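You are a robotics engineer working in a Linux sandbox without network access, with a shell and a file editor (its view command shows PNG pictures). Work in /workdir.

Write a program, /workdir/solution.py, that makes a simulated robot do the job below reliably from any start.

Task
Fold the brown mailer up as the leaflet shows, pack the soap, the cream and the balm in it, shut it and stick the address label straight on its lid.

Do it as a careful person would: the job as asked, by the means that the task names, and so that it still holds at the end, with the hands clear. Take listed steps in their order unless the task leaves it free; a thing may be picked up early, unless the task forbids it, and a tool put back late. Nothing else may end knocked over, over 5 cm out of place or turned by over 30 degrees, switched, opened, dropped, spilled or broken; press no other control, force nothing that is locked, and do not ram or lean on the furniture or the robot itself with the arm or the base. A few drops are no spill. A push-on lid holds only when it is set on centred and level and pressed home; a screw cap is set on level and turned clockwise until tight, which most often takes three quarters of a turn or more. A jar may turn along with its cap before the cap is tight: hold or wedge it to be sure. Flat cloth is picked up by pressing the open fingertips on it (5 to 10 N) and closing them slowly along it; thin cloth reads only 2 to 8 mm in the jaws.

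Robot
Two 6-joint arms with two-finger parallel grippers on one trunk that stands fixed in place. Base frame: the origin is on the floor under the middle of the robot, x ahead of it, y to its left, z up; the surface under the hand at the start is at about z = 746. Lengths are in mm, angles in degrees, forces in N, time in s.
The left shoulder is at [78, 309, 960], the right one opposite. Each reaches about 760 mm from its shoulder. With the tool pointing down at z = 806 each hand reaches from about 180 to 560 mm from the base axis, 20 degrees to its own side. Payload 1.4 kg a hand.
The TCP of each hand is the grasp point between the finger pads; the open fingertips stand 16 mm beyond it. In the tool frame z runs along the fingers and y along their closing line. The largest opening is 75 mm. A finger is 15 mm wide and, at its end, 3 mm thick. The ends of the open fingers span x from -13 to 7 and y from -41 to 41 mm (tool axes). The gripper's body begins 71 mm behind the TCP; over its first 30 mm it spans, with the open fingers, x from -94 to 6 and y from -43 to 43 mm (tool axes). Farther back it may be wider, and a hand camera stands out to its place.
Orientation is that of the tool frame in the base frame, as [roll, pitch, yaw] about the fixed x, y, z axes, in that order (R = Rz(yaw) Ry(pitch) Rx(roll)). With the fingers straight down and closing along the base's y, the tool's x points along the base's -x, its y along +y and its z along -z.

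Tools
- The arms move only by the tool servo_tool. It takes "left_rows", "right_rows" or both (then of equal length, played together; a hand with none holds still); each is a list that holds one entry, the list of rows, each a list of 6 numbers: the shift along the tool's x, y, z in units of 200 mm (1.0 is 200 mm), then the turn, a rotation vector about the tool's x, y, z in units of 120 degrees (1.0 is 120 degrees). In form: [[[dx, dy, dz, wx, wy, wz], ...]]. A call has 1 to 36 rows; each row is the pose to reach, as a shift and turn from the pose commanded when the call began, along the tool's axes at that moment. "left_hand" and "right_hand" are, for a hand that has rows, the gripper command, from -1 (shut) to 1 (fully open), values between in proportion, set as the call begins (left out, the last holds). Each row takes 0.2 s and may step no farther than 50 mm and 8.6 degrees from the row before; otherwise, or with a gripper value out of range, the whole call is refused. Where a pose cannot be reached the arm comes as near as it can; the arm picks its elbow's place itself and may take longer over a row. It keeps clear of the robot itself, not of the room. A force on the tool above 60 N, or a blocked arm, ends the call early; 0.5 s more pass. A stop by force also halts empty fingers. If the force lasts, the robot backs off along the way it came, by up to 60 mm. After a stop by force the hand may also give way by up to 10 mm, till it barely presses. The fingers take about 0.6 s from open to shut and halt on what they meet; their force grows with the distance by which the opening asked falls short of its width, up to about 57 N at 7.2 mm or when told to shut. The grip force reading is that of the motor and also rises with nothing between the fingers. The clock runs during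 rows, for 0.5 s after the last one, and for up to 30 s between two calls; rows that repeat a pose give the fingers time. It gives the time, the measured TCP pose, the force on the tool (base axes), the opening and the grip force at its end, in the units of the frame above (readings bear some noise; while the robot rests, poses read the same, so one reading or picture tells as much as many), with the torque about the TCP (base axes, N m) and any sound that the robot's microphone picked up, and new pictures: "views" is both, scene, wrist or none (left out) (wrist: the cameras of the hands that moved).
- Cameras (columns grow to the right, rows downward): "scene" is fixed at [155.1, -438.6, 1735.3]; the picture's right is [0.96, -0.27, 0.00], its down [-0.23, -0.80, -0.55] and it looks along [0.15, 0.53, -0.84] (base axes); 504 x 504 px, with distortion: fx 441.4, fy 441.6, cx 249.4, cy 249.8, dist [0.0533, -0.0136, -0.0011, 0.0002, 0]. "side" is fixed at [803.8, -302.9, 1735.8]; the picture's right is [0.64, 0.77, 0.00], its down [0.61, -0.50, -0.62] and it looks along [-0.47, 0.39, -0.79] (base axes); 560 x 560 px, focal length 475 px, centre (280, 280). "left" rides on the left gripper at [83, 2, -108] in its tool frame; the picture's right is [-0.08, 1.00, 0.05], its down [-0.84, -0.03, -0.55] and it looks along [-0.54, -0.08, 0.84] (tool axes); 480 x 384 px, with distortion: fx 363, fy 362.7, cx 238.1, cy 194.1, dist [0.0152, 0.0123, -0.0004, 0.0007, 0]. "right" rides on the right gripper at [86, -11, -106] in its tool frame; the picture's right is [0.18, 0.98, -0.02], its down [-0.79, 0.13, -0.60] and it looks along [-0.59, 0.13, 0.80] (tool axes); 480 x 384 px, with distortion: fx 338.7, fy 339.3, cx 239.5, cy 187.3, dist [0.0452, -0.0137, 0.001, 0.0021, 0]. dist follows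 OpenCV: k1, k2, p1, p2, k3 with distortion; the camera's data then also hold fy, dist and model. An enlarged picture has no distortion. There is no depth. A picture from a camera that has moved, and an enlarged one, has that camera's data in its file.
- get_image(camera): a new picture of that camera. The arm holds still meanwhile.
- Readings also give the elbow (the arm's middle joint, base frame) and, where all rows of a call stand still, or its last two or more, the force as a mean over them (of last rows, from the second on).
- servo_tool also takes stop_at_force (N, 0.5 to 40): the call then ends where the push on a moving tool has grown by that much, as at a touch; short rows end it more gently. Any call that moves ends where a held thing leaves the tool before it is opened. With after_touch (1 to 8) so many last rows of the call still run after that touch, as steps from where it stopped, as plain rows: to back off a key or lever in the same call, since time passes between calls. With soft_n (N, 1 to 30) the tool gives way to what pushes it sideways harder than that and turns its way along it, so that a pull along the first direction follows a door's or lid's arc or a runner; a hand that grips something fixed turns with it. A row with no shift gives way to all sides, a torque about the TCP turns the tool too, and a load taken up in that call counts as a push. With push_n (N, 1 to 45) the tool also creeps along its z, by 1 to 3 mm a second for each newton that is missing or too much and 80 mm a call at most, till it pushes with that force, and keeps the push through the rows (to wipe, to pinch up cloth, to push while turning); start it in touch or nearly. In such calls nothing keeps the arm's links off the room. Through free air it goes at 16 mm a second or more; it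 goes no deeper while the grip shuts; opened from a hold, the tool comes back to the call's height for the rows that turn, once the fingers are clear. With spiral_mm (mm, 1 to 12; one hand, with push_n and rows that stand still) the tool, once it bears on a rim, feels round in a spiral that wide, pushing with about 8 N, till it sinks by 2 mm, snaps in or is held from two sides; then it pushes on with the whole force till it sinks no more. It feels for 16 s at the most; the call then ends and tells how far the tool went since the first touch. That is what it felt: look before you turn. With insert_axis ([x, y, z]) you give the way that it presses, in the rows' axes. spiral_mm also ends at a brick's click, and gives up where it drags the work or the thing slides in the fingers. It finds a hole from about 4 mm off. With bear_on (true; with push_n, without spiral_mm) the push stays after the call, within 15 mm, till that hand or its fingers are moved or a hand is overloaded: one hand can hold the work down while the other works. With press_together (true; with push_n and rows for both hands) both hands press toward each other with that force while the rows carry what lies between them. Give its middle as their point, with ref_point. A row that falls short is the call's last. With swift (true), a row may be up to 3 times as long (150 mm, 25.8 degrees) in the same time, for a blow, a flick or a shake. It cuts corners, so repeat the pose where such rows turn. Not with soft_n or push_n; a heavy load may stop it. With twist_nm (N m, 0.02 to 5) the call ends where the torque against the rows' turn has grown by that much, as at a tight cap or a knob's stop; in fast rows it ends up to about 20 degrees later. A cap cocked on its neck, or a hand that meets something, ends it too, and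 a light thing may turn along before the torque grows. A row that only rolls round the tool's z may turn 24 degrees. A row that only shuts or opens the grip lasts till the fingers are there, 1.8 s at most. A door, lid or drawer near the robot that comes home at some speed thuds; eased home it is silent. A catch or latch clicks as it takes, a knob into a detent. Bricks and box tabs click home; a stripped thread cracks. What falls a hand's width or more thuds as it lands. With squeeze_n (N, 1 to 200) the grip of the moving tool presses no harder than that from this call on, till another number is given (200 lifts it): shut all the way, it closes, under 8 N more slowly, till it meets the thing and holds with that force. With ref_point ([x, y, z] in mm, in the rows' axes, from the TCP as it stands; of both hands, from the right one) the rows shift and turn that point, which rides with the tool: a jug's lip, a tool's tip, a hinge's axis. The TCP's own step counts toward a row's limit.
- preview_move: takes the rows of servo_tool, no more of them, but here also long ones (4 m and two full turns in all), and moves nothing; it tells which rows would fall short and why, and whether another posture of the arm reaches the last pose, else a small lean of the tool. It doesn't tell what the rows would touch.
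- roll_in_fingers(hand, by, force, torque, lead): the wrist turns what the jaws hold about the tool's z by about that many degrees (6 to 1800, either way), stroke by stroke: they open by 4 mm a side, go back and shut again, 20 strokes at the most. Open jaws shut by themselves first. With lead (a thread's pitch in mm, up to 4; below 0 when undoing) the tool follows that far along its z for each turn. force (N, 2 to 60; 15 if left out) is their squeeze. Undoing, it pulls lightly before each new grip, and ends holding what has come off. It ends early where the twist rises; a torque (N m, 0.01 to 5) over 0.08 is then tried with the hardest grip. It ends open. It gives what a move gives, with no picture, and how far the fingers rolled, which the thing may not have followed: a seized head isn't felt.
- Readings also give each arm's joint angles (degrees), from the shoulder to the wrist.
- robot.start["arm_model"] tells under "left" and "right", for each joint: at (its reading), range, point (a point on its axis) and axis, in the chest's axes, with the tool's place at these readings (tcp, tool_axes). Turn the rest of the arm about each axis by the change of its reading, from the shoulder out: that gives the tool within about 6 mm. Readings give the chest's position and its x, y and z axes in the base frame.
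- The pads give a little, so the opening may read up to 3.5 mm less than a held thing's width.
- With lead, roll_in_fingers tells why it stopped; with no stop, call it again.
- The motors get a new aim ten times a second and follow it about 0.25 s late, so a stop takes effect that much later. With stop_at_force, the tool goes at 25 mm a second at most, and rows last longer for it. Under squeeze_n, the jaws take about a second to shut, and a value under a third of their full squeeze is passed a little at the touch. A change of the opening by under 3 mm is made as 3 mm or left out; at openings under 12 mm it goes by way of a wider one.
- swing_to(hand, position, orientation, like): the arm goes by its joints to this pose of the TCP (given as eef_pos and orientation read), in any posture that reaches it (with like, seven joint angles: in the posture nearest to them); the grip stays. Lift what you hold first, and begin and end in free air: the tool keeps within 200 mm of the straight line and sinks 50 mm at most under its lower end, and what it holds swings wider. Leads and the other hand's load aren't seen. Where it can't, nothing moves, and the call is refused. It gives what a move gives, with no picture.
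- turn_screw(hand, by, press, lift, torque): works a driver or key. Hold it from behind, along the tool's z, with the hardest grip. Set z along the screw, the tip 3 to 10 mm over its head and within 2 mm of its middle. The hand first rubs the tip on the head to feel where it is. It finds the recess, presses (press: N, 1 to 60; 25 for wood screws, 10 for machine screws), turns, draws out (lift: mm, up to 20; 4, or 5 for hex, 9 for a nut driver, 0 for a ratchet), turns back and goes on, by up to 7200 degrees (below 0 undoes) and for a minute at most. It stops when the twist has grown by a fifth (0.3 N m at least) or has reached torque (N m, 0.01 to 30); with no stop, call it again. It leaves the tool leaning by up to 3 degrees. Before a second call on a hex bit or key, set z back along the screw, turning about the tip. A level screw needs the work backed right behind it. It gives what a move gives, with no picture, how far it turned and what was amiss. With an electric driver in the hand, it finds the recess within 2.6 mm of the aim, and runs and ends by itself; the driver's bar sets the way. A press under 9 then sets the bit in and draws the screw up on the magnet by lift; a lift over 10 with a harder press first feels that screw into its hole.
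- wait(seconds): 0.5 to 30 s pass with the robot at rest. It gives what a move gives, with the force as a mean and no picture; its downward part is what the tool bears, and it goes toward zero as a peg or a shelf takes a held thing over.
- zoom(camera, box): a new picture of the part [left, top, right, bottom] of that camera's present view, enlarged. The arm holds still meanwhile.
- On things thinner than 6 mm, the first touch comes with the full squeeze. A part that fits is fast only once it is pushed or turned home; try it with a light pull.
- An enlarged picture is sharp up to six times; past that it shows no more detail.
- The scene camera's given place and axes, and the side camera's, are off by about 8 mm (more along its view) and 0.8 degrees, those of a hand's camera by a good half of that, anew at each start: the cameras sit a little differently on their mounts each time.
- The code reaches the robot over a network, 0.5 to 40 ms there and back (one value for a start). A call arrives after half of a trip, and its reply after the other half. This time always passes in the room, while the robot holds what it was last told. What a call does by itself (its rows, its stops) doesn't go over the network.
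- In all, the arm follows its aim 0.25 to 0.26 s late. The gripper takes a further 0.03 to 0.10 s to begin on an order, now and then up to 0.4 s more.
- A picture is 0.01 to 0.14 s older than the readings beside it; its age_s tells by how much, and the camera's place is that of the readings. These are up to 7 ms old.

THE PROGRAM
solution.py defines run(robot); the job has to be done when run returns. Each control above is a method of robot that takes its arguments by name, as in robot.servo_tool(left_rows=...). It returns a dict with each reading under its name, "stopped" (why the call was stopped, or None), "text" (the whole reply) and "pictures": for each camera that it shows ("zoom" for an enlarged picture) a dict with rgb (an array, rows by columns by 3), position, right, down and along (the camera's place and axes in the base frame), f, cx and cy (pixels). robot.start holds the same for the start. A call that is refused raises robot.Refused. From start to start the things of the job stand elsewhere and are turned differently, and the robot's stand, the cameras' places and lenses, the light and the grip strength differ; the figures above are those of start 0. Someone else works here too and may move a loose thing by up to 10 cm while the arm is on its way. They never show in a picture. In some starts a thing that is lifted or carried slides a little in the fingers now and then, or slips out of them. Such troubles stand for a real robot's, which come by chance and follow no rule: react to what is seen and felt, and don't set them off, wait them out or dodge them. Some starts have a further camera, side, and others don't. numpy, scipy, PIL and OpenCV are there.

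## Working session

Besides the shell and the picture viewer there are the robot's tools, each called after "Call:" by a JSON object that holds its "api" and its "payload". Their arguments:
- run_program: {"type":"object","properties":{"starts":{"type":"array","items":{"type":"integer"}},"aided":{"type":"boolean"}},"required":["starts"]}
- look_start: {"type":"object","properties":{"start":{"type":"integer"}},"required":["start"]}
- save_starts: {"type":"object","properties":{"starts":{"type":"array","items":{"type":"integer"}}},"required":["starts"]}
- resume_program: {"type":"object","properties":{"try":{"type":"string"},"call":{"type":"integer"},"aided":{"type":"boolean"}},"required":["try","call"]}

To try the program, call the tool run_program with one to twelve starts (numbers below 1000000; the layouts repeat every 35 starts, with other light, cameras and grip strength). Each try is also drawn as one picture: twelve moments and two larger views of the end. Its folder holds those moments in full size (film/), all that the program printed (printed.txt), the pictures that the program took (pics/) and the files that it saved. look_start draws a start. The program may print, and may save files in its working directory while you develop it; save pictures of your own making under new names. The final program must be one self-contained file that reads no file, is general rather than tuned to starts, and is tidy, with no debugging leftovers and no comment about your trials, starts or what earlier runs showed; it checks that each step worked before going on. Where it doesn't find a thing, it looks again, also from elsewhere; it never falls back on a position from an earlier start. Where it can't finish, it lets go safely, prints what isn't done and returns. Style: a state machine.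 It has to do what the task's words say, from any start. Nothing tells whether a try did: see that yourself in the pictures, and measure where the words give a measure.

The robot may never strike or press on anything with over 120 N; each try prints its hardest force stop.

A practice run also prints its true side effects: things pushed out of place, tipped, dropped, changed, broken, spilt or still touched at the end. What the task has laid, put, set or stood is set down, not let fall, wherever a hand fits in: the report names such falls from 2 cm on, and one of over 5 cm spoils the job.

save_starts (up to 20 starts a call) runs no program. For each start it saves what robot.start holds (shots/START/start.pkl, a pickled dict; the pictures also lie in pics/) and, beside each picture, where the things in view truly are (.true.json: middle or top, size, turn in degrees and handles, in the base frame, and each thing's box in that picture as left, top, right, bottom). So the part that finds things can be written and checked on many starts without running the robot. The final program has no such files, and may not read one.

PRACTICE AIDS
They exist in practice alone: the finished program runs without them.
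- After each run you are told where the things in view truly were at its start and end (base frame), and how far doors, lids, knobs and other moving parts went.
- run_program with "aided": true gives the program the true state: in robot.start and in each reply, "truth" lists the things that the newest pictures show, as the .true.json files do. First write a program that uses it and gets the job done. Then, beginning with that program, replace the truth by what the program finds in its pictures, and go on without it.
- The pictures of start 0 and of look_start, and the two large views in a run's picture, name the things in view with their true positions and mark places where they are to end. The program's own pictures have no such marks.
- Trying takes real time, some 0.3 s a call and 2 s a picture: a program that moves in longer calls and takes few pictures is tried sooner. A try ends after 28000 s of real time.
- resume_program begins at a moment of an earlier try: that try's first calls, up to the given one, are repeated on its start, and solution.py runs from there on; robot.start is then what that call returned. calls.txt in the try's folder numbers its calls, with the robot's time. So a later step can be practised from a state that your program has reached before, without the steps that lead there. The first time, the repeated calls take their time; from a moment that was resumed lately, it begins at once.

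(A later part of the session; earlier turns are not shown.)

```bash
cd /workdir && diff -rq src src_099; grep -n "self.guide(hand, poses\|\[-188\]" src/h_walls.py; grep -n "visits\[self.state\] > 2" src/n_job.py; tools/nn 099_start229 'CHECKPOINT back' 3 100 >/dev/null; grep -E "\] back [0-9]+ N" runs/099_start229/notes.txt | sed 's/  */ /g' | cut -c1-150; cat tools/mock.py | head -60; cat tools/mm; cat tools/ctx.py
```

```text
Files src/b_card.py and src_099/b_card.py differ
Files src/c_rig.py and src_099/c_rig.py differ
Files src/e_survey.py and src_099/e_survey.py differ
Files src/h_walls.py and src_099/h_walls.py differ
Files src/m_label.py and src_099/m_label.py differ
Files src/n_job.py and src_099/n_job.py differ
162:            self.hold("right", 0, [-188], 48, [{"back": a} for a in range(70, 145, 8)], 72)
200:        self.guide(hand, poses, [f * self.panel("front", {"front": a})[:3, 2] for f, a in zip(forces, steps)], 14)
179:        if self.visits[self.state] > 2:
[173 305s] back 10 N 167 l at [14.6 48.4 14.7] err [ -4.9 10.4 -25.6] F [ 4.2 -0.6 3. ] w 0.00 TRUE back=128 box[368, -73, 749] yaw2 tilt0
[174 306s] back 4 N 162 l at [11.3 46.8 19.5] err [ -8.3 8.8 -20.8] F [0.5 1.2 0.5] w 0.00 TRUE back=126 box[365, -73, 749] yaw3 tilt0
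[175 308s] back 4 N 162 l at [11.4 46.8 19.6] err [ -8.2 8.8 -20.7] F [ 0.5 0.7 -0.2] w 0.00 TRUE 
[176 309s] back 4 N 162 l at [11.4 46.8 19.6] err [ -8.2 8.8 -20.7] F [ 0. 0.8 -0.3] w 0.00 TRUE 
[177 310s] back 4 N 162 l at [11.4 46.8 19.6] err [ -8.2 8.8 -20.7] F [-0.1 0.6 -0.5] w 0.00 TRUE 
[178 312s] back 4 N 162 l at [11.4 46.8 19.6] err [ -8.2 8.8 -20.7] F [ 0.1 0.8 -0.4] w 0.00 TRUE 
[179 313s] back 4 N 162 l at [11.4 46.8 19.6] err [ -8.2 8.8 -20.7] F [ 0. 0.7 -0.3] w 0.00 TRUE 
[180 314s] back 4 N 162 l at [11.4 46.8 19.6] err [ -8.2 8.8 -20.7] F [ 0.1 0.7 -0.1] w 0.00 TRUE 
[181 316s] back 4 N 162 l at [11.4 46.8 19.6] err [ -8.2 8.8 -20.7] F [ 0. 0.5 -0.5] w 0.00 TRUE 
[182 317s] back 4 N 162 l at [11.4 46.8 19.6] err [ -8.2 8.8 -20.7] F [ 0.2 0.6 -0.2] w 0.00 TRUE 
"""dry run of solution.py with an ideal fake robot (no physics); pictures are those of the start"""
import sys,pickle,os,numpy as np
from scipy.spatial.transform import Rotation
g={'__name__':'sol'}; exec(compile(open('/workdir/solution.py').read(),'solution.py','exec'),g)
def width():
    f=sys._getframe()
    while f:
        n=f.f_code.co_name
        if n in('take_side','roll_flap'): return 8.6
        if n=='take_label': return 0.3
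        if n=='pick': return f.f_locals.get('width',30)
        f=f.f_back
    return 2
class R:
    Refused=RuntimeError
    def __init__(s,n):
        s.start=pickle.load(open(f'/workdir/shots/{n}/start.pkl','rb')); s.r={k:v for k,v in s.start.items() if k not in('pictures','arm_model')}; s.r['pictures']={}; s.first=True
    def servo_tool(s,**k):
        job=g['DEV']['job']; n=0
        for h,a in job.arms.items():
            if s.first: s.r[h+'_grip_width']=a.opening
            if h+'_rows' in k:
                rows=np.array(k[h+'_rows'][0]); n=len(rows); assert n<=36
                rows=np.r_[np.zeros((1,6)),rows]; m=3 if k.get('swift') else 1
                assert np.linalg.norm(np.diff(rows[:,:3],axis=0),axis=1).max()*200<=50*m,'step'
                Q=Rotation.from_rotvec(rows[:,3:]*120,degrees=True); assert np.degrees((Q[:-1].inv()*Q[1:]).magnitude().max())<=8.6*m,'turn'
            T=a.chain.links(a.wanted)[0]; s.r[h+'_eef_pos']=list(T[:3,3]); s.r[h+'_orientation']=list(Rotation.from_matrix(T[:3,:3]).as_euler('xyz',degrees=True))
            s.r[h+'_joint angles']=list(np.insert(a.wanted,2,0))
            if h+'_hand' in k: s.r[h+'_grip_width']=max(width(),37.5*(k[h+'_hand']+1))
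        s.first=False; s.r['clock']+=.2*n+.55
        return dict(s.r,**({'sound':'click, click'} if k.get('squeeze_n')==200 else {}))
    def preview_move(s,**k): print('p',end='',flush=True); return dict(text='')
    def wait(s,seconds): return dict(s.r)
    def get_image(s,camera): return dict(stopped=None,pictures={camera:s.start['pictures'][camera]})
    def zoom(s,camera,box): return dict(stopped=None,pictures={'zoom':s.start['pictures'][camera]})
os.makedirs(D:='/tmp/mock/'+(sys.argv+['0'])[1],exist_ok=True); os.chdir(D)
g['MOCK']=True; g['Bench'].calibrate=lambda s,h:None
N=int(sys.argv[1]) if len(sys.argv)>1 else 0
import glob,json
T={t['name']:t for f in glob.glob(f'/workdir/shots/{N}/pics/*.true.json') for t in json.load(open(f))['things']}
P=lambda n,z,turn=0:g['placed'](*T[n]['centre'][:2],g['wrap'](T[n]['yaw']+turn),z)
def fb(s): s.place=P('brown mailer',0,90); return True
g['Bench'].find_blank=fb
g['fit_carton']=lambda v,t,n,*a:g['Block'](P(n,15),np.array(T[n]['size'])/2)
def fbd(v,cs):
    if 'order board' in T: return g['Block'](P('order board',0),np.r_[np.array(T['order board']['size'][:2])/2,2])
    a,b=(np.array(T[n]['centre'][:2]) for n in('soap','balm')); return g['Block'](g['placed'](*(a+b)/2,np.degrees(np.arctan2(*(a-b)[::-1]))),np.array([136,75,2.]))
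g['fit_board']=fbd
g['fit_label']=lambda v,t,z,k=():g['Block'](P('address label',75,90) if z[2,3]==75 else z@g['placed'](0,0,4*(z[2,3]>80)),g['LABEL'])
g['fit_leaflet']=lambda v,t,b:g['Block'](g['placed'](max(b+110,T['brown mailer']['centre'][0]+275,680)+100,0,0),np.array([100,300,220]))
g['Sighting'].__init__=lambda s,v,d:None
g['Estimate'].fit=lambda s:(setattr(s,'sound',True),s)[1]; g['Estimate'].share=g['Estimate'].merit=lambda s:0.9
_li=g['Looker'].lies_inside
def li(s,n):
    if s.arms['left'].tint is None: s.arms['left'].tint=np.zeros(3)
    _li(s,n); return s.state[0]=='stow'
g['Looker'].lies_inside=li
_sl=g['Looker'].still_lies
def sl(s,n):
    if s.arms['left'].tint is None: s.arms['left'].tint=np.zeros(3)
#!/bin/sh
# mock several starts, show only trouble
cd /workdir; python3 tools/build.py exp/${X:-job}.py
echo "$@" | tr ' ' '\n' | OMP_NUM_THREADS=1 xargs -P2 -I{} sh -c 'timeout 250 python3 tools/mock.py {} > /tmp/mm_{}.txt 2>&1'
for n in "$@"; do awk -v n=$n '/CHECKPOINT/{s=$5" "$6" "$7} /folding place/{fp=$0; sub(/.*place/,"",fp)} /FAILURE|Error|no view| q\[/{l=$0; sub(/^[^\]]*\] /,"",l); print "   ",s,":",l} END{print n,fp,"->",s}' /tmp/mm_$n.txt | sed 's/TRUE//; s/  */ /g' | cut -c1-190; done
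"""ctx(ck) -> namespace of the dev build and a revived job (no robot)"""
import sys,glob,pickle,zlib,base64
def ctx(ck,cls='Mover',extra=''):
    s='\n'.join(l for f in sorted(glob.glob('/workdir/src/[a-z]_*.py')) for l in open(f).read().split('\n') if not l.endswith('# DEV'))
    g={'__name__':'sol'}; exec(compile(s+'\n'+extra,'all.py','exec'),g); open('/tmp/all.py','w').write(s)
    g['CHECKPOINT']=base64.b64encode(zlib.compress(open('/workdir/runs/'+ck,'rb').read()))
    class R: start={h+'_joint angles':[0]*7 for h in ('left','right')}; Refused=KeyError
    return g,g['revive'](g[cls],R)
```

```bash
cd /workdir && export OMP_NUM_THREADS=1 && cat > /tmp/e.py <<'EOF'
import sys; sys.path.insert(0,'/workdir/tools')
from ed import *
sub('f_moves','''            strain = np.max([self.strain(hand, poses, self.angles, 0, PANELS if i else (), False)
                             for i, poses in enumerate(checks)], 0)
            best = np.argmin(3 * strain ** 2 + 8 * turns[:, 2, 2] + turns[:, 0, 0] / 2)
''','''            strain = np.max([self.strain(hand, poses, self.angles, 0, PANELS if i else (), bool(paths) and not i)
                             for i, poses in enumerate(checks)], 0)
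            over = np.maximum(self.across(hand, checks[0]) + 25, 0)
            best = np.argmin(3 * strain ** 2 + 8 * turns[:, 2, 2] + turns[:, 0, 0] / 2 + over / 20)
''')
sub('f_moves','''        centres, radii, _ = body_spheres(arm, poses, opening)
        across = (radii - SIGN[hand] * apply(inv(self.place), centres)[..., 1]).max(1)
''','''        across = self.across(hand, poses, opening)
''')
sub('f_moves','''    def plan(self, hand, stops,''','''    def across(self, hand, poses, opening=0.0):
        """Per pose, how far the arm reaches over the mailer's middle, into the other arm's half."""
        centres, radii, _ = body_spheres(self.arms[hand], poses, opening)
        return (radii - SIGN[hand] * apply(inv(self.place), centres)[..., 1]).max(1)

    def plan(self, hand, stops,''')
sub('f_moves','note("slide", hand, lean_of(turns[best]), strain[best])','note("slide", hand, lean_of(turns[best]), strain[best], over[best])')
sub('h_walls','''    def hold_flap(self):
        if self.holds.get("right") != "flap":
            self.hold("right", 0, [-188], 48, [{"back": a} for a in range(70, 145, 8)], 72)
''','''    def hold_flap(self, ahead=0.0):
        """The right hand pins its side flap, and pushes it ahead by so much to meet the left hand's push."""
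        force = 48
        if self.holds.get("right") != "flap":
            self.hold("right", 0, [-188], force, [{"back": a} for a in range(70, 145, 8)], 72)
        self.rig.press("right", self.place[:3, :3] @ vec(ahead, 0, -force))
''')
sub('n_job','''        self.push_off()
        if self.angles["back"] > 80:
            return "front",
        self.hold_flap()
''','''        if self.visits[self.state] not in (3, 5):
            self.push_off()
        if self.angles["back"] > 80:
            return "front",
        self.hold_flap(5)
''')
sub('n_job','''            self.release("right")
        self.hold_flap()
        self.set_front()''','''            self.release("right")
        self.hold_flap(-1)
        self.set_front()''')
EOF
python3 /tmp/e.py; ls runs/099_start229/ck_* runs/098_start221/ck_* | tr '\n' ' '; sed -n 60,80p tools/mock.py; cat exp/part.py; cat tools/build.py
```

```text
runs/098_start221/ck_0.pkl runs/098_start221/ck_122.pkl runs/098_start221/ck_137.pkl runs/098_start221/ck_158.pkl runs/098_start221/ck_177.pkl runs/098_start221/ck_185.pkl runs/098_start221/ck_193.pkl runs/098_start221/ck_215.pkl runs/098_start221/ck_242.pkl runs/098_start221/ck_247.pkl runs/098_start221/ck_255.pkl runs/098_start221/ck_263.pkl runs/098_start221/ck_275.pkl runs/098_start221/ck_292.pkl runs/098_start221/ck_302.pkl runs/098_start221/ck_309.pkl runs/098_start221/ck_320.pkl runs/098_start221/ck_327.pkl runs/098_start221/ck_338.pkl runs/098_start221/ck_349.pkl runs/098_start221/ck_360.pkl runs/098_start221/ck_369.pkl runs/098_start221/ck_391.pkl runs/098_start221/ck_426.pkl runs/098_start221/ck_442.pkl runs/098_start221/ck_449.pkl runs/098_start221/ck_513.pkl runs/098_start221/ck_526.pkl runs/098_start221/ck_536.pkl runs/098_start221/ck_547.pkl runs/098_start221/ck_557.pkl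 runs/098_start221/ck_568.pkl runs/098_start221/ck_72.pkl runs/098_start221/ck_88.pkl runs/099_start229/ck_0.pkl runs/099_start229/ck_117.pkl runs/099_start229/ck_153.pkl runs/099_start229/ck_167.pkl runs/099_start229/ck_204.pkl runs/099_start229/ck_219.pkl runs/099_start229/ck_234.pkl runs/099_start229/ck_249.pkl runs/099_start229/ck_78.pkl runs/099_start229/ck_95.pkl     if s.arms['left'].tint is None: s.arms['left'].tint=np.zeros(3)
    _sl(s,n); return True
g['Looker'].still_lies=sl
g['run'](R(N)); print(open('notes.txt').read())
def main(robot):
    DEV['patience']=2; job=revive(Job,robot)
    DEV['until']={'roll':('swap',) if job.state[-1]=='left' else ('turn',),'prop':('ear',),'back':('ear',),'lid':('peel',),'tuck':('peel',),'reopen':('peel',),'pick':('face',),'align':('prop',)}.get(job.state[0],('x',))
    job.run()
"""build.py exp/NAME.py [checkpoint.pkl] -> solution.py (development build)"""
import sys,glob,base64,zlib
parts=[open(f).read() for f in sorted(glob.glob('/workdir/src/[a-z]_*.py'))]
s='\n'.join(l for p in parts for l in p.split('\n') if not l.endswith('# DEV'))
ck=" ".join(base64.b64encode(zlib.compress(open(f,"rb").read())).decode() for f in sys.argv[2:])
s+='\nCHECKPOINT = %r\n'%ck+open(sys.argv[1]).read()
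compile(s,'solution.py','exec')
open('/workdir/solution.py','w').write(s)
```

```bash
cd /workdir && export OMP_NUM_THREADS=1 && python3 tools/build.py exp/part.py runs/099_start229/ck_204.pkl && timeout 200 python3 tools/mock.py 19 2>&1 | sed 's/  */ /g' | grep -E "slide [lr]|FAIL|Error|CHECK|hold|choose" | cut -c1-170; python3 tools/build.py exp/part.py runs/098_start221/ck_536.pkl && timeout 200 python3 tools/mock.py 11 2>&1 | sed 's/  */ /g' | grep -E "slide [lr]|FAIL|Error|CHECK|hold|choose" | cut -c1-170
```

```text
[204 0s] == CHECKPOINT back TRUE 
[207 3s] hold right 0 -188 48 -20/30/160 0.57 lead 28.41 across -144.40
[230 45s] slide left 150/32/90 0.62 0.00
[231 50s] slide right -150/32/-90 0.83 0.00
[242 71s] == CHECKPOINT front TRUE 
[242 71s] hold right 0 -188 48 -30/20/150 0.07 lead 20.00 across -148.80
[246 78s] choose left (-1, 20, 20, -36) [0. 0. 0.]
[271 118s] == CHECKPOINT ear left back TRUE 
[536 0s] == CHECKPOINT reopen TRUE 
[540 3s] slide left 120/32/90 0.07 5.30
[541 8s] slide right -120/32/-90 0.10 4.71
[551 30s] == CHECKPOINT reopen TRUE 
[555 33s] choose left (36,) [0.8]
[567 50s] == CHECKPOINT reopen TRUE 
[571 53s] == CHECKPOINT lid TRUE 
[572 55s] choose right (55,) [0.2 0. ]
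[572 55s] choose left (82,) [0. 0.]
[624 119s] == CHECKPOINT peel TRUE 
```

```bash
cd /workdir && export OMP_NUM_THREADS=1 && cat > /tmp/e.py <<'EOF'
import sys; sys.path.insert(0,'/workdir/tools')
from ed import *
sub('f_moves','''        if not opening:
            # A single fingertip skids away under a wrist that gives too much.
            cost += (np.maximum(lead - 12, 0) / 4) ** 2
''','''        # The fingertips skid away under a wrist that gives too much.
        cost += (np.maximum(lead - (21 if opening else 12), 0) / 4) ** 2
''')
EOF
python3 /tmp/e.py; tools/mm 28 29 30 31 32 33 34 0 1 2 3 4; grep -h "hold right 0 -188" /tmp/mm_{28,29,30,31,32,33,34,0,1,2,3,4}.txt | cut -c1-90
```

```text
 wing right : q[ 20 32 101 13 34 -51] margin 32 plate 227 table 91 mate 116 lid 1 boxes [37, 116, 231, 35, 24, 418]
28 [ 29.8 435. 95. ] -> rub 
29 [ 0. 400. -60.] -> rub 
 wing right : q[ 17 31 102 19 32 -57] margin 30 plate 227 table 91 mate 113 lid 1 boxes [37, 157, 154, 86, 67, 369]
30 [ 6.3 405. 20. ] -> rub 
31 [ 0.9 385. -35. ] -> rub 
32 [ 3.5 445. -60. ] -> rub 
 wing right : q[ 17 31 102 19 32 -57] margin 30 plate 227 table 91 mate 113 lid 1 boxes [37, 162, 218, 83, 65, 442]
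33 [ 6.8 430. 15. ] -> rub 
 wing right : q[ 18 32 102 17 32 -56] margin 30 plate 227 table 91 mate 114 lid 1 boxes [37, 119, 160, 30, 19, 404]
34 [ 20. 405. 90.] -> rub 
0 [ 15. 400. 70.] -> rub 
1 [ 2.2 400. -15. ] -> rub 
2 [ 0. 395. -60.] -> rub 
 wing right : q[ 21 33 101 12 34 -50] margin 32 plate 226 table 91 mate 116 lid 1 boxes [37, 92, 142, 30, 21, 485]
3 [ 26.4 380. 95. ] -> rub 
 wing right : q[ 17 31 102 19 32 -57] margin 30 plate 227 table 91 mate 113 lid 1 boxes [37, 187, 210, 100, 77, 384]
4 [ 4.2 425. 0. ] -> rub 
[71 126s] hold right 0 -188 48 -180/0/130 0.77 lead 17.07 across -102.65
[71 131s] hold right 0 -188 48 -40/20/140 0.00 lead 21.03 across -146.16
[71 128s] hold right 0 -188 48 -50/20/130 0.29 lead 18.28 across -142.17
[68 126s] hold right 0 -188 48 -30/20/150 0.15 lead 22.61 across -148.80
[74 132s] hold right 0 -188 48 -40/10/140 0.25 lead 13.87 across -129.01
[70 125s] hold right 0 -188 48 -20/10/160 0.74 lead 16.17 across -134.65
[70 128s] hold right 0 -188 48 -80/20/100 0.37 lead 19.25 across -135.07
[70 131s] hold right 0 -188 48 -80/30/100 0.28 lead 23.04 across -162.33
[70 127s] hold right 0 -188 48 -40/20/140 0.07 lead 20.73 across -146.16
[72 129s] hold right 0 -188 48 -40/20/140 0.00 lead 21.03 across -146.16
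[69 127s] hold right 0 -188 48 -180/0/140 0.55 lead 16.61 across -113.01
[71 125s] hold right 0 -188 48 -40/10/140 0.21 lead 14.22 across -129.01
```

```bash
cd /workdir && python3 tools/final.py && wc -l solution.py && rm -rf src_100 && cp -r src src_100 && cp solution.py final_100.py && df -h . | tail -1
```

```text
unused def in_sight
never called in_sight
3160 lines; longest 139 over 130: 10
3159 solution.py
/dev/vda        252G   16G   66G  19% /
```

```bash
cd /workdir && grep -n "in_sight\|crowded(" src/*.py | cut -c1-120; python3 - <<'EOF'
s=open('/workdir/src/b_card.py').read()
i=s.index('def in_sight'); j=s.index('# ---------------------------------------------------------------- pictures')
open('/workdir/src/b_card.py','w').write(s[:i]+s[j:])
EOF
python3 tools/final.py && rm -rf src_100 && cp -r src src_100 && cp solution.py final_100.py
```

```text
src/b_card.py:120:def in_sight(angles, places, owners, eye):
src/b_card.py:255:    use = (sample(view.free, px) > 0.99) & ~crowded({}, places + 2.6 * normals)
src/b_card.py:292:def crowded(angles, points):
3147 lines; longest 139 over 130: 10
```

Call:
{"api": "run_program", "payload": {"starts": [238,239,240,241,242,243,244,245,246,247,248,249]}}

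```text
start 238: the program ran to its end; ended at 1238 s after 655 calls; force stops 0; side effects: none; picture: runs/100_start238/film.png
truly, at the start (base frame, mm): brown mailer middle [464.0, 63.0, 748.0], turned -107.0 degrees; soap middle [465.0, 480.0, 761.0], turned -60.0 degrees; brown mailer inside top [468.0, 62.0, 749.0], turned -107.0 degrees; cream middle [482.0, 564.0, 761.0], turned 116.0 degrees; balm middle [537.0, 580.0, 760.0], turned 93.0 degrees; address label middle [467.0, -269.0, 821.0], turned -47.0 degrees; teal t-shirt middle [431.0, -494.0, 783.0], its own corners (two of the hem, then the upper outer ends) [[434.0, -573.0, 748.0], [419.0, -500.0, 747.0], [522.0, -440.0, 747.0], [351.0, -551.0, 747.0]], the middle of its top edge [440.0, -409.0, 751.0], 19% lying open; label feeder middle [486.0, -252.0, 784.0], turned -47.0 degrees; brown mailer right inner wall middle [405.0, -127.0, 748.0], turned to 0.0 degrees (shut 90.0, open 0.0); brown mailer right wall top middle [415.0, -95.0, 748.0], turned to 0.0 degrees (shut 90.0, open 0.0); right drawer of the table middle [461.0, -195.0, 651.0], slid to 32.1 (shut 0.0, open 310.0); washcloth middle [638.0, -445.0, 768.0], its own corners [[629.0, -493.0, 749.0], [696.0, -402.0, 749.0], [602.0, -426.0, 785.0], [548.0, -519.0, 749.0]], 28% lying open; order board middle [500.0, 546.0, 749.0], turned 143.0 degrees; brown mailer right outer wall middle [425.0, -61.0, 748.0], turned to -0.0 degrees (shut 90.0, open 0.0); brown mailer right front ear middle [346.0, -26.0, 748.0], turned to -0.0 degrees (shut 90.0, open 0.0); brown mailer right back ear middle [511.0, -77.0, 748.0], turned to 0.0 degrees (shut 90.0, open 0.0)
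truly, at the end (base frame, mm): brown mailer middle [404.0, 46.0, 748.0], turned -51.0 degrees; soap middle [400.0, 47.0, 777.0], turned -47.0 degrees; brown mailer inside top [407.0, 49.0, 749.0], turned -51.0 degrees; cream middle [413.0, 59.0, 758.0], turned 130.0 degrees; balm middle [389.0, 31.0, 758.0], turned -49.0 degrees; address label middle [403.0, 49.0, 811.0], turned -51.0 degrees; teal t-shirt middle [431.0, -494.0, 783.0], its own corners (two of the hem, then the upper outer ends) [[434.0, -573.0, 748.0], [419.0, -500.0, 747.0], [522.0, -440.0, 747.0], [351.0, -551.0, 747.0]], the middle of its top edge [440.0, -409.0, 751.0], 19% lying open; order board middle [499.0, 545.0, 749.0], turned 144.0 degrees; brown mailer left wall top middle [344.0, 120.0, 811.0], turned to 77.1 degrees (shut 90.0, open 0.0); brown mailer left back ear middle [368.0, 140.0, 777.0], turned to 89.5 degrees (shut 90.0, open 0.0); label feeder middle [486.0, -252.0, 784.0], turned -47.0 degrees; brown mailer left outer wall middle [342.0, 123.0, 779.0], turned to 89.7 degrees (shut 90.0, open 0.0); brown mailer left inner wall middle [346.0, 117.0, 781.0], turned to 102.0 degrees (shut 90.0, open 0.0); brown mailer left lid wing middle [350.0, 113.0, 785.0], turned to 92.8 degrees (shut 90.0, open 0.0); brown mailer left front ear middle [319.0, 100.0, 778.0], turned to 89.5 degrees (shut 90.0, open 0.0); left drawer of the table middle [463.0, 405.0, 651.0], slid to 0.0 (shut 0.0, open 310.0)
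truly, parts that move: brown mailer right inner wall turns from 90 (shut) to 0 (open) degrees: 0 at the start, -0.3 to 110 on the way, 99.3 at the end; brown mailer right wall top turns from 90 (shut) to 0 (open) degrees: 0 at the start, -0.7 to 98.8 on the way, 79.9 at the end; right drawer of the table slides from 0 (shut) to 310 (open) mm: 32.1 at the start, 32.1 to 32.1 on the way, 32.1 at the end; brown mailer right outer wall turns from 90 (shut) to 0 (open) degrees: -0 at the start, -0 to 90.6 on the way, 89.6 at the end; brown mailer right front ear turns from 90 (shut) to 0 (open) degrees: -0 at the start, -26.3 to 162.3 on the way, 89.5 at the end; brown mailer right back ear turns from 90 (shut) to 0 (open) degrees: 0 at the start, -41.3 to 172 on the way, 89.5 at the end; brown mailer left front ear turns from 90 (shut) to 0 (open) degrees: -0 at the start, -26.3 to 163.5 on the way, 89.5 at the end; left drawer of the table slides from 0 (shut) to 310 (open) mm: 0 at the start, 0 to 0 on the way, 0 at the end
front: a move of the left hand ended early
The mailer is packed, shut and labelled.

start 239: the program ran to its end; ended at 1036 s after 521 calls; force stops 0; side effects: none; picture: runs/100_start239/film.png
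truly, at the start (base frame, mm): brown mailer middle [416.0, -151.0, 749.0], turned -99.0 degrees; soap middle [464.0, 347.0, 761.0], turned -112.0 degrees; brown mailer inside top [420.0, -151.0, 750.0], turned -99.0 degrees; cream middle [554.0, 354.0, 762.0], turned -59.0 degrees; balm middle [616.0, 303.0, 762.0], turned -102.0 degrees; address label middle [403.0, -496.0, 823.0], turned -93.0 degrees; brown mailer front wall middle [330.0, -138.0, 749.0], turned to 0.0 degrees (shut 90.0, open 0.0); brown mailer right front ear middle [313.0, -257.0, 749.0], turned to -0.0 degrees (shut 90.0, open 0.0); brown mailer left front ear middle [348.0, -19.0, 749.0], turned to -0.0 degrees (shut 90.0, open 0.0); brown mailer right outer wall middle [397.0, -279.0, 749.0], turned to -0.0 degrees (shut 90.0, open 0.0); brown mailer left outer wall middle [436.0, -22.0, 749.0], turned to -0.0 degrees (shut 90.0, open 0.0); brown mailer right wall top middle [392.0, -314.0, 749.0], turned to 0.0 degrees (shut 90.0, open 0.0); brown mailer back wall middle [504.0, -164.0, 749.0], turned to -0.0 degrees (shut 90.0, open 0.0); brown mailer left wall top middle [441.0, 12.0, 749.0], turned to 0.0 degrees (shut 90.0, open 0.0); brown mailer left inner wall middle [446.0, 46.0, 749.0], turned to 0.0 degrees (shut 90.0, open 0.0); brown mailer right inner wall middle [387.0, -348.0, 749.0], turned to 0.0 degrees (shut 90.0, open 0.0)
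truly, at the end (base frame, mm): brown mailer middle [415.0, 14.0, 749.0], turned -92.0 degrees; soap middle [411.0, 16.0, 777.0], turned 90.0 degrees; brown mailer inside top [419.0, 14.0, 750.0], turned -92.0 degrees; cream middle [437.0, 12.0, 760.0], turned -92.0 degrees; balm middle [397.0, 13.0, 759.0], turned 88.0 degrees; address label middle [419.0, 14.0, 812.0], turned -91.0 degrees; label feeder middle [429.0, -498.0, 785.0], turned -93.0 degrees; teal t-shirt middle [344.0, -689.0, 784.0], its own corners (two of the hem, then the upper outer ends) [[342.0, -768.0, 749.0], [332.0, -695.0, 749.0], [438.0, -641.0, 748.0], [260.0, -741.0, 748.0]], the middle of its top edge [358.0, -605.0, 752.0], 19% lying open; right drawer of the table middle [423.0, -393.0, 652.0], slid to 0.0 (shut 0.0, open 310.0); order board middle [554.0, 337.0, 750.0], turned 71.0 degrees; brown mailer left wall top middle [418.0, 109.0, 812.0], turned to 81.5 degrees (shut 90.0, open 0.0); brown mailer left front ear middle [386.0, 110.0, 779.0], turned to 89.5 degrees (shut 90.0, open 0.0); brown mailer left outer wall middle [418.0, 112.0, 781.0], turned to 89.6 degrees (shut 90.0, open 0.0); brown mailer left inner wall middle [418.0, 105.0, 782.0], turned to 97.8 degrees (shut 90.0, open 0.0); brown mailer left lid wing middle [419.0, 98.0, 786.0], turned to 95.7 degrees (shut 90.0, open 0.0); brown mailer right wall top middle [412.0, -81.0, 813.0], turned to 79.8 degrees (shut 90.0, open 0.0)
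truly, parts that move: brown mailer front wall turns from 90 (shut) to 0 (open) degrees: 0 at the start, 0 to 150 on the way, 89.5 at the end; brown mailer right front ear turns from 90 (shut) to 0 (open) degrees: -0 at the start, -34.5 to 165.3 on the way, 89.5 at the end; brown mailer left front ear turns from 90 (shut) to 0 (open) degrees: -0 at the start, -34.5 to 164.7 on the way, 89.5 at the end; brown mailer right outer wall turns from 90 (shut) to 0 (open) degrees: -0 at the start, -1.2 to 90.5 on the way, 89.6 at the end; brown mailer left outer wall turns from 90 (shut) to 0 (open) degrees: -0 at the start, -0 to 90.6 on the way, 89.6 at the end; brown mailer right wall top turns from 90 (shut) to 0 (open) degrees: 0 at the start, 0 to 99.1 on the way, 79.8 at the end; brown mailer back wall turns from 90 (shut) to 0 (open) degrees: -0 at the start, -0.3 to 148.4 on the way, 90.9 at the end; brown mailer left wall top turns from 90 (shut) to 0 (open) degrees: 0 at the start, 0 to 98.2 on the way, 81.5 at the end
The mailer is packed, shut and labelled.

start 240: the program ran to its end; ended at 1078 s after 571 calls; force stops 0; side effects: none; picture: runs/100_start240/film.png
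truly, at the start (base frame, mm): brown mailer middle [391.0, 29.0, 759.0], turned -111.0 degrees; soap middle [406.0, 527.0, 773.0], turned 41.0 degrees; brown mailer inside top [394.0, 28.0, 761.0], turned -111.0 degrees; cream middle [422.0, 445.0, 773.0], turned -158.0 degrees; balm middle [428.0, 369.0, 772.0], turned 110.0 degrees; address label middle [385.0, -327.0, 833.0], turned -105.0 degrees; brown mailer right front ear middle [267.0, -52.0, 759.0], turned to -0.0 degrees (shut 90.0, open 0.0); brown mailer front wall middle [309.0, 60.0, 759.0], turned to 0.0 degrees (shut 90.0, open 0.0); brown mailer right outer wall middle [345.0, -92.0, 759.0], turned to -0.0 degrees (shut 90.0, open 0.0); brown mailer right wall top middle [333.0, -125.0, 759.0], turned to 0.0 degrees (shut 90.0, open 0.0); brown mailer right inner wall middle [320.0, -157.0, 759.0], turned to 0.0 degrees (shut 90.0, open 0.0); brown mailer right back ear middle [429.0, -114.0, 759.0], turned to 0.0 degrees (shut 90.0, open 0.0); brown mailer back wall middle [473.0, -2.0, 759.0], turned to -0.0 degrees (shut 90.0, open 0.0); brown mailer left front ear middle [352.0, 172.0, 759.0], turned to -0.0 degrees (shut 90.0, open 0.0); order board middle [410.0, 437.0, 761.0], turned 5.0 degrees; brown mailer left outer wall middle [437.0, 151.0, 759.0], turned to -0.0 degrees (shut 90.0, open 0.0)
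truly, at the end (base frame, mm): brown mailer middle [407.0, 15.0, 759.0], turned -91.0 degrees; soap middle [401.0, 15.0, 788.0], turned -89.0 degrees; brown mailer inside top [411.0, 15.0, 761.0], turned -91.0 degrees; cream middle [422.0, 17.0, 770.0], turned 92.0 degrees; balm middle [386.0, 16.0, 769.0], turned 90.0 degrees; address label middle [404.0, 15.0, 822.0], turned -91.0 degrees; teal t-shirt middle [334.0, -530.0, 795.0], its own corners (two of the hem, then the upper outer ends) [[328.0, -609.0, 759.0], [322.0, -535.0, 759.0], [430.0, -486.0, 759.0], [248.0, -578.0, 759.0]], the middle of its top edge [352.0, -447.0, 762.0], 19% lying open; label feeder middle [410.0, -334.0, 795.0], turned -105.0 degrees; order board middle [410.0, 438.0, 761.0], turned 5.0 degrees; washcloth middle [545.0, -504.0, 779.0], its own corners [[531.0, -551.0, 760.0], [607.0, -468.0, 760.0], [511.0, -481.0, 797.0], [447.0, -568.0, 760.0]], 28% lying open; brown mailer left wall top middle [409.0, 110.0, 823.0], turned to 82.2 degrees (shut 90.0, open 0.0); brown mailer left front ear middle [377.0, 111.0, 790.0], turned to 89.6 degrees (shut 90.0, open 0.0); brown mailer left outer wall middle [409.0, 114.0, 791.0], turned to 89.6 degrees (shut 90.0, open 0.0); brown mailer left inner wall middle [409.0, 107.0, 792.0], turned to 97.1 degrees (shut 90.0, open 0.0); brown mailer left lid wing middle [410.0, 100.0, 797.0], turned to 94.7 degrees (shut 90.0, open 0.0); brown mailer left back ear middle [440.0, 110.0, 789.0], turned to 89.5 degrees (shut 90.0, open 0.0)
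truly, parts that move: brown mailer right front ear turns from 90 (shut) to 0 (open) degrees: -0 at the start, -30.2 to 166.1 on the way, 89.5 at the end; brown mailer front wall turns from 90 (shut) to 0 (open) degrees: 0 at the start, 0 to 149.1 on the way, 89.4 at the end; brown mailer right outer wall turns from 90 (shut) to 0 (open) degrees: -0 at the start, -0.2 to 90.6 on the way, 89.6 at the end; brown mailer right wall top turns from 90 (shut) to 0 (open) degrees: 0 at the start, 0 to 98.1 on the way, 81.8 at the end; brown mailer right inner wall turns from 90 (shut) to 0 (open) degrees: 0 at the start, -0.1 to 110.2 on the way, 97.5 at the end; brown mailer right back ear turns from 90 (shut) to 0 (open) degrees: 0 at the start, -33.1 to 163 on the way, 89.5 at the end; brown mailer back wall turns from 90 (shut) to 0 (open) degrees: -0 at the start, -0.3 to 149.4 on the way, 90.9 at the end; brown mailer left front ear turns from 90 (shut) to 0 (open) degrees: -0 at the start, -30.2 to 163.6 on the way, 89.6 at the end
pick cream: the cream has been moved
The mailer is packed, shut and labelled.

start 241: the program ran to its end; ended at 1150 s after 594 calls; force stops 0; side effects: none; picture: runs/100_start241/film.png
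truly, at the start (base frame, mm): brown mailer middle [376.0, -38.0, 746.0], turned -91.0 degrees; soap middle [579.0, 367.0, 759.0], turned -118.0 degrees; brown mailer inside top [380.0, -38.0, 747.0], turned -91.0 degrees; cream middle [484.0, 358.0, 760.0], turned 49.0 degrees; balm middle [420.0, 368.0, 759.0], turned -140.0 degrees; address label middle [374.0, -398.0, 819.0], turned -81.0 degrees; brown mailer front wall middle [289.0, -37.0, 746.0], turned to 0.0 degrees (shut 90.0, open 0.0); brown mailer right front ear middle [288.0, -157.0, 746.0], turned to -0.0 degrees (shut 90.0, open 0.0); brown mailer left front ear middle [291.0, 83.0, 746.0], turned to -0.0 degrees (shut 90.0, open 0.0); brown mailer right outer wall middle [375.0, -168.0, 746.0], turned to -0.0 degrees (shut 90.0, open 0.0); brown mailer right wall top middle [374.0, -203.0, 746.0], turned to 0.0 degrees (shut 90.0, open 0.0); brown mailer left outer wall middle [378.0, 92.0, 746.0], turned to -0.0 degrees (shut 90.0, open 0.0); brown mailer back wall middle [465.0, -39.0, 746.0], turned to -0.0 degrees (shut 90.0, open 0.0); brown mailer right inner wall middle [374.0, -237.0, 746.0], turned to 0.0 degrees (shut 90.0, open 0.0); brown mailer right back ear middle [462.0, -159.0, 746.0], turned to 0.0 degrees (shut 90.0, open 0.0); brown mailer left wall top middle [378.0, 127.0, 746.0], turned to 0.0 degrees (shut 90.0, open 0.0)
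truly, at the end (base frame, mm): brown mailer middle [417.0, 14.0, 746.0], turned -67.0 degrees; soap middle [414.0, 11.0, 776.0], turned 114.0 degrees; cream middle [435.0, 21.0, 757.0], turned -68.0 degrees; balm middle [398.0, 5.0, 757.0], turned 114.0 degrees; address label middle [415.0, 14.0, 809.0], turned -67.0 degrees; label feeder middle [399.0, -394.0, 782.0], turned -80.0 degrees; teal t-shirt middle [297.0, -599.0, 781.0], its own corners (two of the hem, then the upper outer ends) [[291.0, -678.0, 746.0], [284.0, -605.0, 746.0], [393.0, -556.0, 745.0], [210.0, -647.0, 745.0]], the middle of its top edge [315.0, -516.0, 749.0], 19% lying open; order board middle [484.0, 379.0, 747.0], turned -88.0 degrees; washcloth middle [508.0, -575.0, 766.0], its own corners [[493.0, -622.0, 747.0], [571.0, -539.0, 747.0], [474.0, -552.0, 784.0], [410.0, -638.0, 747.0]], 28% lying open; right drawer of the table middle [392.0, -309.0, 649.0], slid to 0.0 (shut 0.0, open 310.0); brown mailer left wall top middle [380.0, 102.0, 810.0], turned to 79.0 degrees (shut 90.0, open 0.0); brown mailer left outer wall middle [378.0, 105.0, 778.0], turned to 89.7 degrees (shut 90.0, open 0.0); left drawer of the table middle [431.0, 290.0, 649.0], slid to 0.0 (shut 0.0, open 310.0); brown mailer left front ear middle [351.0, 90.0, 776.0], turned to 89.5 degrees (shut 90.0, open 0.0); brown mailer left back ear middle [408.0, 114.0, 776.0], turned to 89.5 degrees (shut 90.0, open 0.0); brown mailer left inner wall middle [381.0, 98.0, 779.0], turned to 100.3 degrees (shut 90.0, open 0.0)
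truly, parts that move: brown mailer front wall turns from 90 (shut) to 0 (open) degrees: 0 at the start, 0 to 150.1 on the way, 89.5 at the end; brown mailer right front ear turns from 90 (shut) to 0 (open) degrees: -0 at the start, -34.7 to 159.6 on the way, 89.5 at the end; brown mailer left front ear turns from 90 (shut) to 0 (open) degrees: -0 at the start, -15.5 to 163.8 on the way, 89.5 at the end; brown mailer right outer wall turns from 90 (shut) to 0 (open) degrees: -0 at the start, -0.1 to 90.5 on the way, 89.7 at the end; brown mailer right wall top turns from 90 (shut) to 0 (open) degrees: 0 at the start, -0.1 to 98.8 on the way, 78.7 at the end; brown mailer left outer wall turns from 90 (shut) to 0 (open) degrees: -0 at the start, -0 to 90.6 on the way, 89.7 at the end; brown mailer back wall turns from 90 (shut) to 0 (open) degrees: -0 at the start, -0.3 to 152.7 on the way, 90.9 at the end; brown mailer right inner wall turns from 90 (shut) to 0 (open) degrees: 0 at the start, -0.4 to 109.5 on the way, 100.5 at the end
The mailer is packed, shut and labelled.

start 242: the program ran to its end; ended at 1078 s after 556 calls; force stops 0; side effects: none; picture: runs/100_start242/film.png
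truly, at the start (base frame, mm): brown mailer middle [474.0, 44.0, 752.0], turned -143.0 degrees; soap middle [432.0, 425.0, 766.0], turned -143.0 degrees; brown mailer inside top [477.0, 40.0, 754.0], turned -143.0 degrees; cream middle [512.0, 415.0, 765.0], turned -110.0 degrees; balm middle [580.0, 455.0, 766.0], turned -83.0 degrees; address label middle [479.0, -431.0, 826.0], turned -126.0 degrees; label feeder middle [500.0, -446.0, 788.0], turned -126.0 degrees; teal t-shirt middle [441.0, -627.0, 788.0], its own corners (two of the hem, then the upper outer ends) [[439.0, -707.0, 752.0], [430.0, -633.0, 752.0], [536.0, -581.0, 752.0], [357.0, -679.0, 752.0]], the middle of its top edge [457.0, -544.0, 756.0], 19% lying open; brown mailer right lid wing middle [492.0, -162.0, 752.0], turned to 0.0 degrees (shut 90.0, open 0.0); order board middle [522.0, 429.0, 754.0], turned 103.0 degrees; brown mailer right inner wall middle [316.0, -77.0, 752.0], turned to -0.0 degrees (shut 90.0, open 0.0); right drawer of the table middle [525.0, -333.0, 656.0], slid to 0.0 (shut 0.0, open 310.0); brown mailer right back ear middle [431.0, -98.0, 752.0], turned to 0.0 degrees (shut 90.0, open 0.0); brown mailer right wall top middle [343.0, -56.0, 752.0], turned to -0.0 degrees (shut 90.0, open 0.0); brown mailer right outer wall middle [371.0, -35.0, 752.0], turned to -0.0 degrees (shut 90.0, open 0.0); washcloth middle [651.0, -595.0, 772.0], its own corners [[639.0, -642.0, 754.0], [713.0, -556.0, 754.0], [617.0, -573.0, 790.0], [556.0, -662.0, 753.0]], 28% lying open
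truly, at the end (base frame, mm): brown mailer middle [398.0, 17.0, 752.0], turned -93.0 degrees; soap middle [390.0, 19.0, 781.0], turned 88.0 degrees; brown mailer inside top [402.0, 17.0, 754.0], turned -93.0 degrees; cream middle [414.0, 19.0, 763.0], turned 87.0 degrees; balm middle [375.0, 17.0, 763.0], turned 87.0 degrees; address label middle [400.0, 18.0, 815.0], turned -93.0 degrees; label feeder middle [500.0, -446.0, 788.0], turned -126.0 degrees; teal t-shirt middle [441.0, -627.0, 788.0], its own corners (two of the hem, then the upper outer ends) [[439.0, -707.0, 752.0], [430.0, -633.0, 752.0], [536.0, -581.0, 752.0], [357.0, -679.0, 752.0]], the middle of its top edge [457.0, -544.0, 756.0], 19% lying open; order board middle [522.0, 429.0, 754.0], turned 103.0 degrees; brown mailer left wall top middle [403.0, 112.0, 816.0], turned to 78.8 degrees (shut 90.0, open 0.0); brown mailer left front ear middle [371.0, 114.0, 783.0], turned to 89.5 degrees (shut 90.0, open 0.0); brown mailer left outer wall middle [403.0, 115.0, 784.0], turned to 89.7 degrees (shut 90.0, open 0.0); brown mailer left inner wall middle [403.0, 108.0, 786.0], turned to 100.5 degrees (shut 90.0, open 0.0); brown mailer left lid wing middle [404.0, 103.0, 790.0], turned to 92.6 degrees (shut 90.0, open 0.0); brown mailer left back ear middle [434.0, 110.0, 782.0], turned to 89.5 degrees (shut 90.0, open 0.0); brown mailer right wall top middle [393.0, -78.0, 816.0], turned to 79.5 degrees (shut 90.0, open 0.0)
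truly, parts that move: brown mailer right lid wing turns from 90 (shut) to 0 (open) degrees: 0 at the start, 0 to 162.4 on the way, 94.4 at the end; brown mailer right inner wall turns from 90 (shut) to 0 (open) degrees: -0 at the start, -0.4 to 110.7 on the way, 99.8 at the end; right drawer of the table slides from 0 (shut) to 310 (open) mm: 0 at the start, 0 to 0 on the way, 0 at the end; brown mailer right back ear turns from 90 (shut) to 0 (open) degrees: 0 at the start, -41 to 166.3 on the way, 89.5 at the end; brown mailer right wall top turns from 90 (shut) to 0 (open) degrees: -0 at the start, -0 to 98.9 on the way, 79.5 at the end; brown mailer right outer wall turns from 90 (shut) to 0 (open) degrees: -0 at the start, -0 to 90.6 on the way, 89.7 at the end; brown mailer front wall turns from 90 (shut) to 0 (open) degrees: 0 at the start, 0 to 148.9 on the way, 89.3 at the end; brown mailer left front ear turns from 90 (shut) to 0 (open) degrees: -0 at the start, -28.9 to 165.2 on the way, 89.5 at the end
The mailer is packed, shut and labelled.

start 243: the program ran to its end; ended at 1111 s after 562 calls; force stops 0; side effects: none; picture: runs/100_start243/film.png
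truly, at the start (base frame, mm): brown mailer middle [455.0, 82.0, 742.0], turned -75.0 degrees; soap middle [617.0, 577.0, 755.0], turned -24.0 degrees; brown mailer inside top [459.0, 83.0, 744.0], turned -75.0 degrees; cream middle [640.0, 501.0, 756.0], turned -22.0 degrees; balm middle [607.0, 447.0, 756.0], turned -6.0 degrees; address label middle [486.0, -333.0, 816.0], turned -74.0 degrees; brown mailer front wall middle [371.0, 59.0, 742.0], turned to 0.0 degrees (shut 90.0, open 0.0); brown mailer right front ear middle [403.0, -56.0, 742.0], turned to -0.0 degrees (shut 90.0, open 0.0); brown mailer left front ear middle [341.0, 175.0, 742.0], turned to -0.0 degrees (shut 90.0, open 0.0); brown mailer right outer wall middle [489.0, -44.0, 742.0], turned to -0.0 degrees (shut 90.0, open 0.0); brown mailer right wall top middle [498.0, -77.0, 742.0], turned to 0.0 degrees (shut 90.0, open 0.0); brown mailer right inner wall middle [507.0, -111.0, 742.0], turned to 0.0 degrees (shut 90.0, open 0.0); brown mailer left outer wall middle [422.0, 207.0, 742.0], turned to -0.0 degrees (shut 90.0, open 0.0); brown mailer back wall middle [541.0, 105.0, 742.0], turned to -0.0 degrees (shut 90.0, open 0.0); brown mailer right back ear middle [570.0, -12.0, 742.0], turned to 0.0 degrees (shut 90.0, open 0.0); brown mailer left wall top middle [413.0, 241.0, 742.0], turned to 0.0 degrees (shut 90.0, open 0.0)
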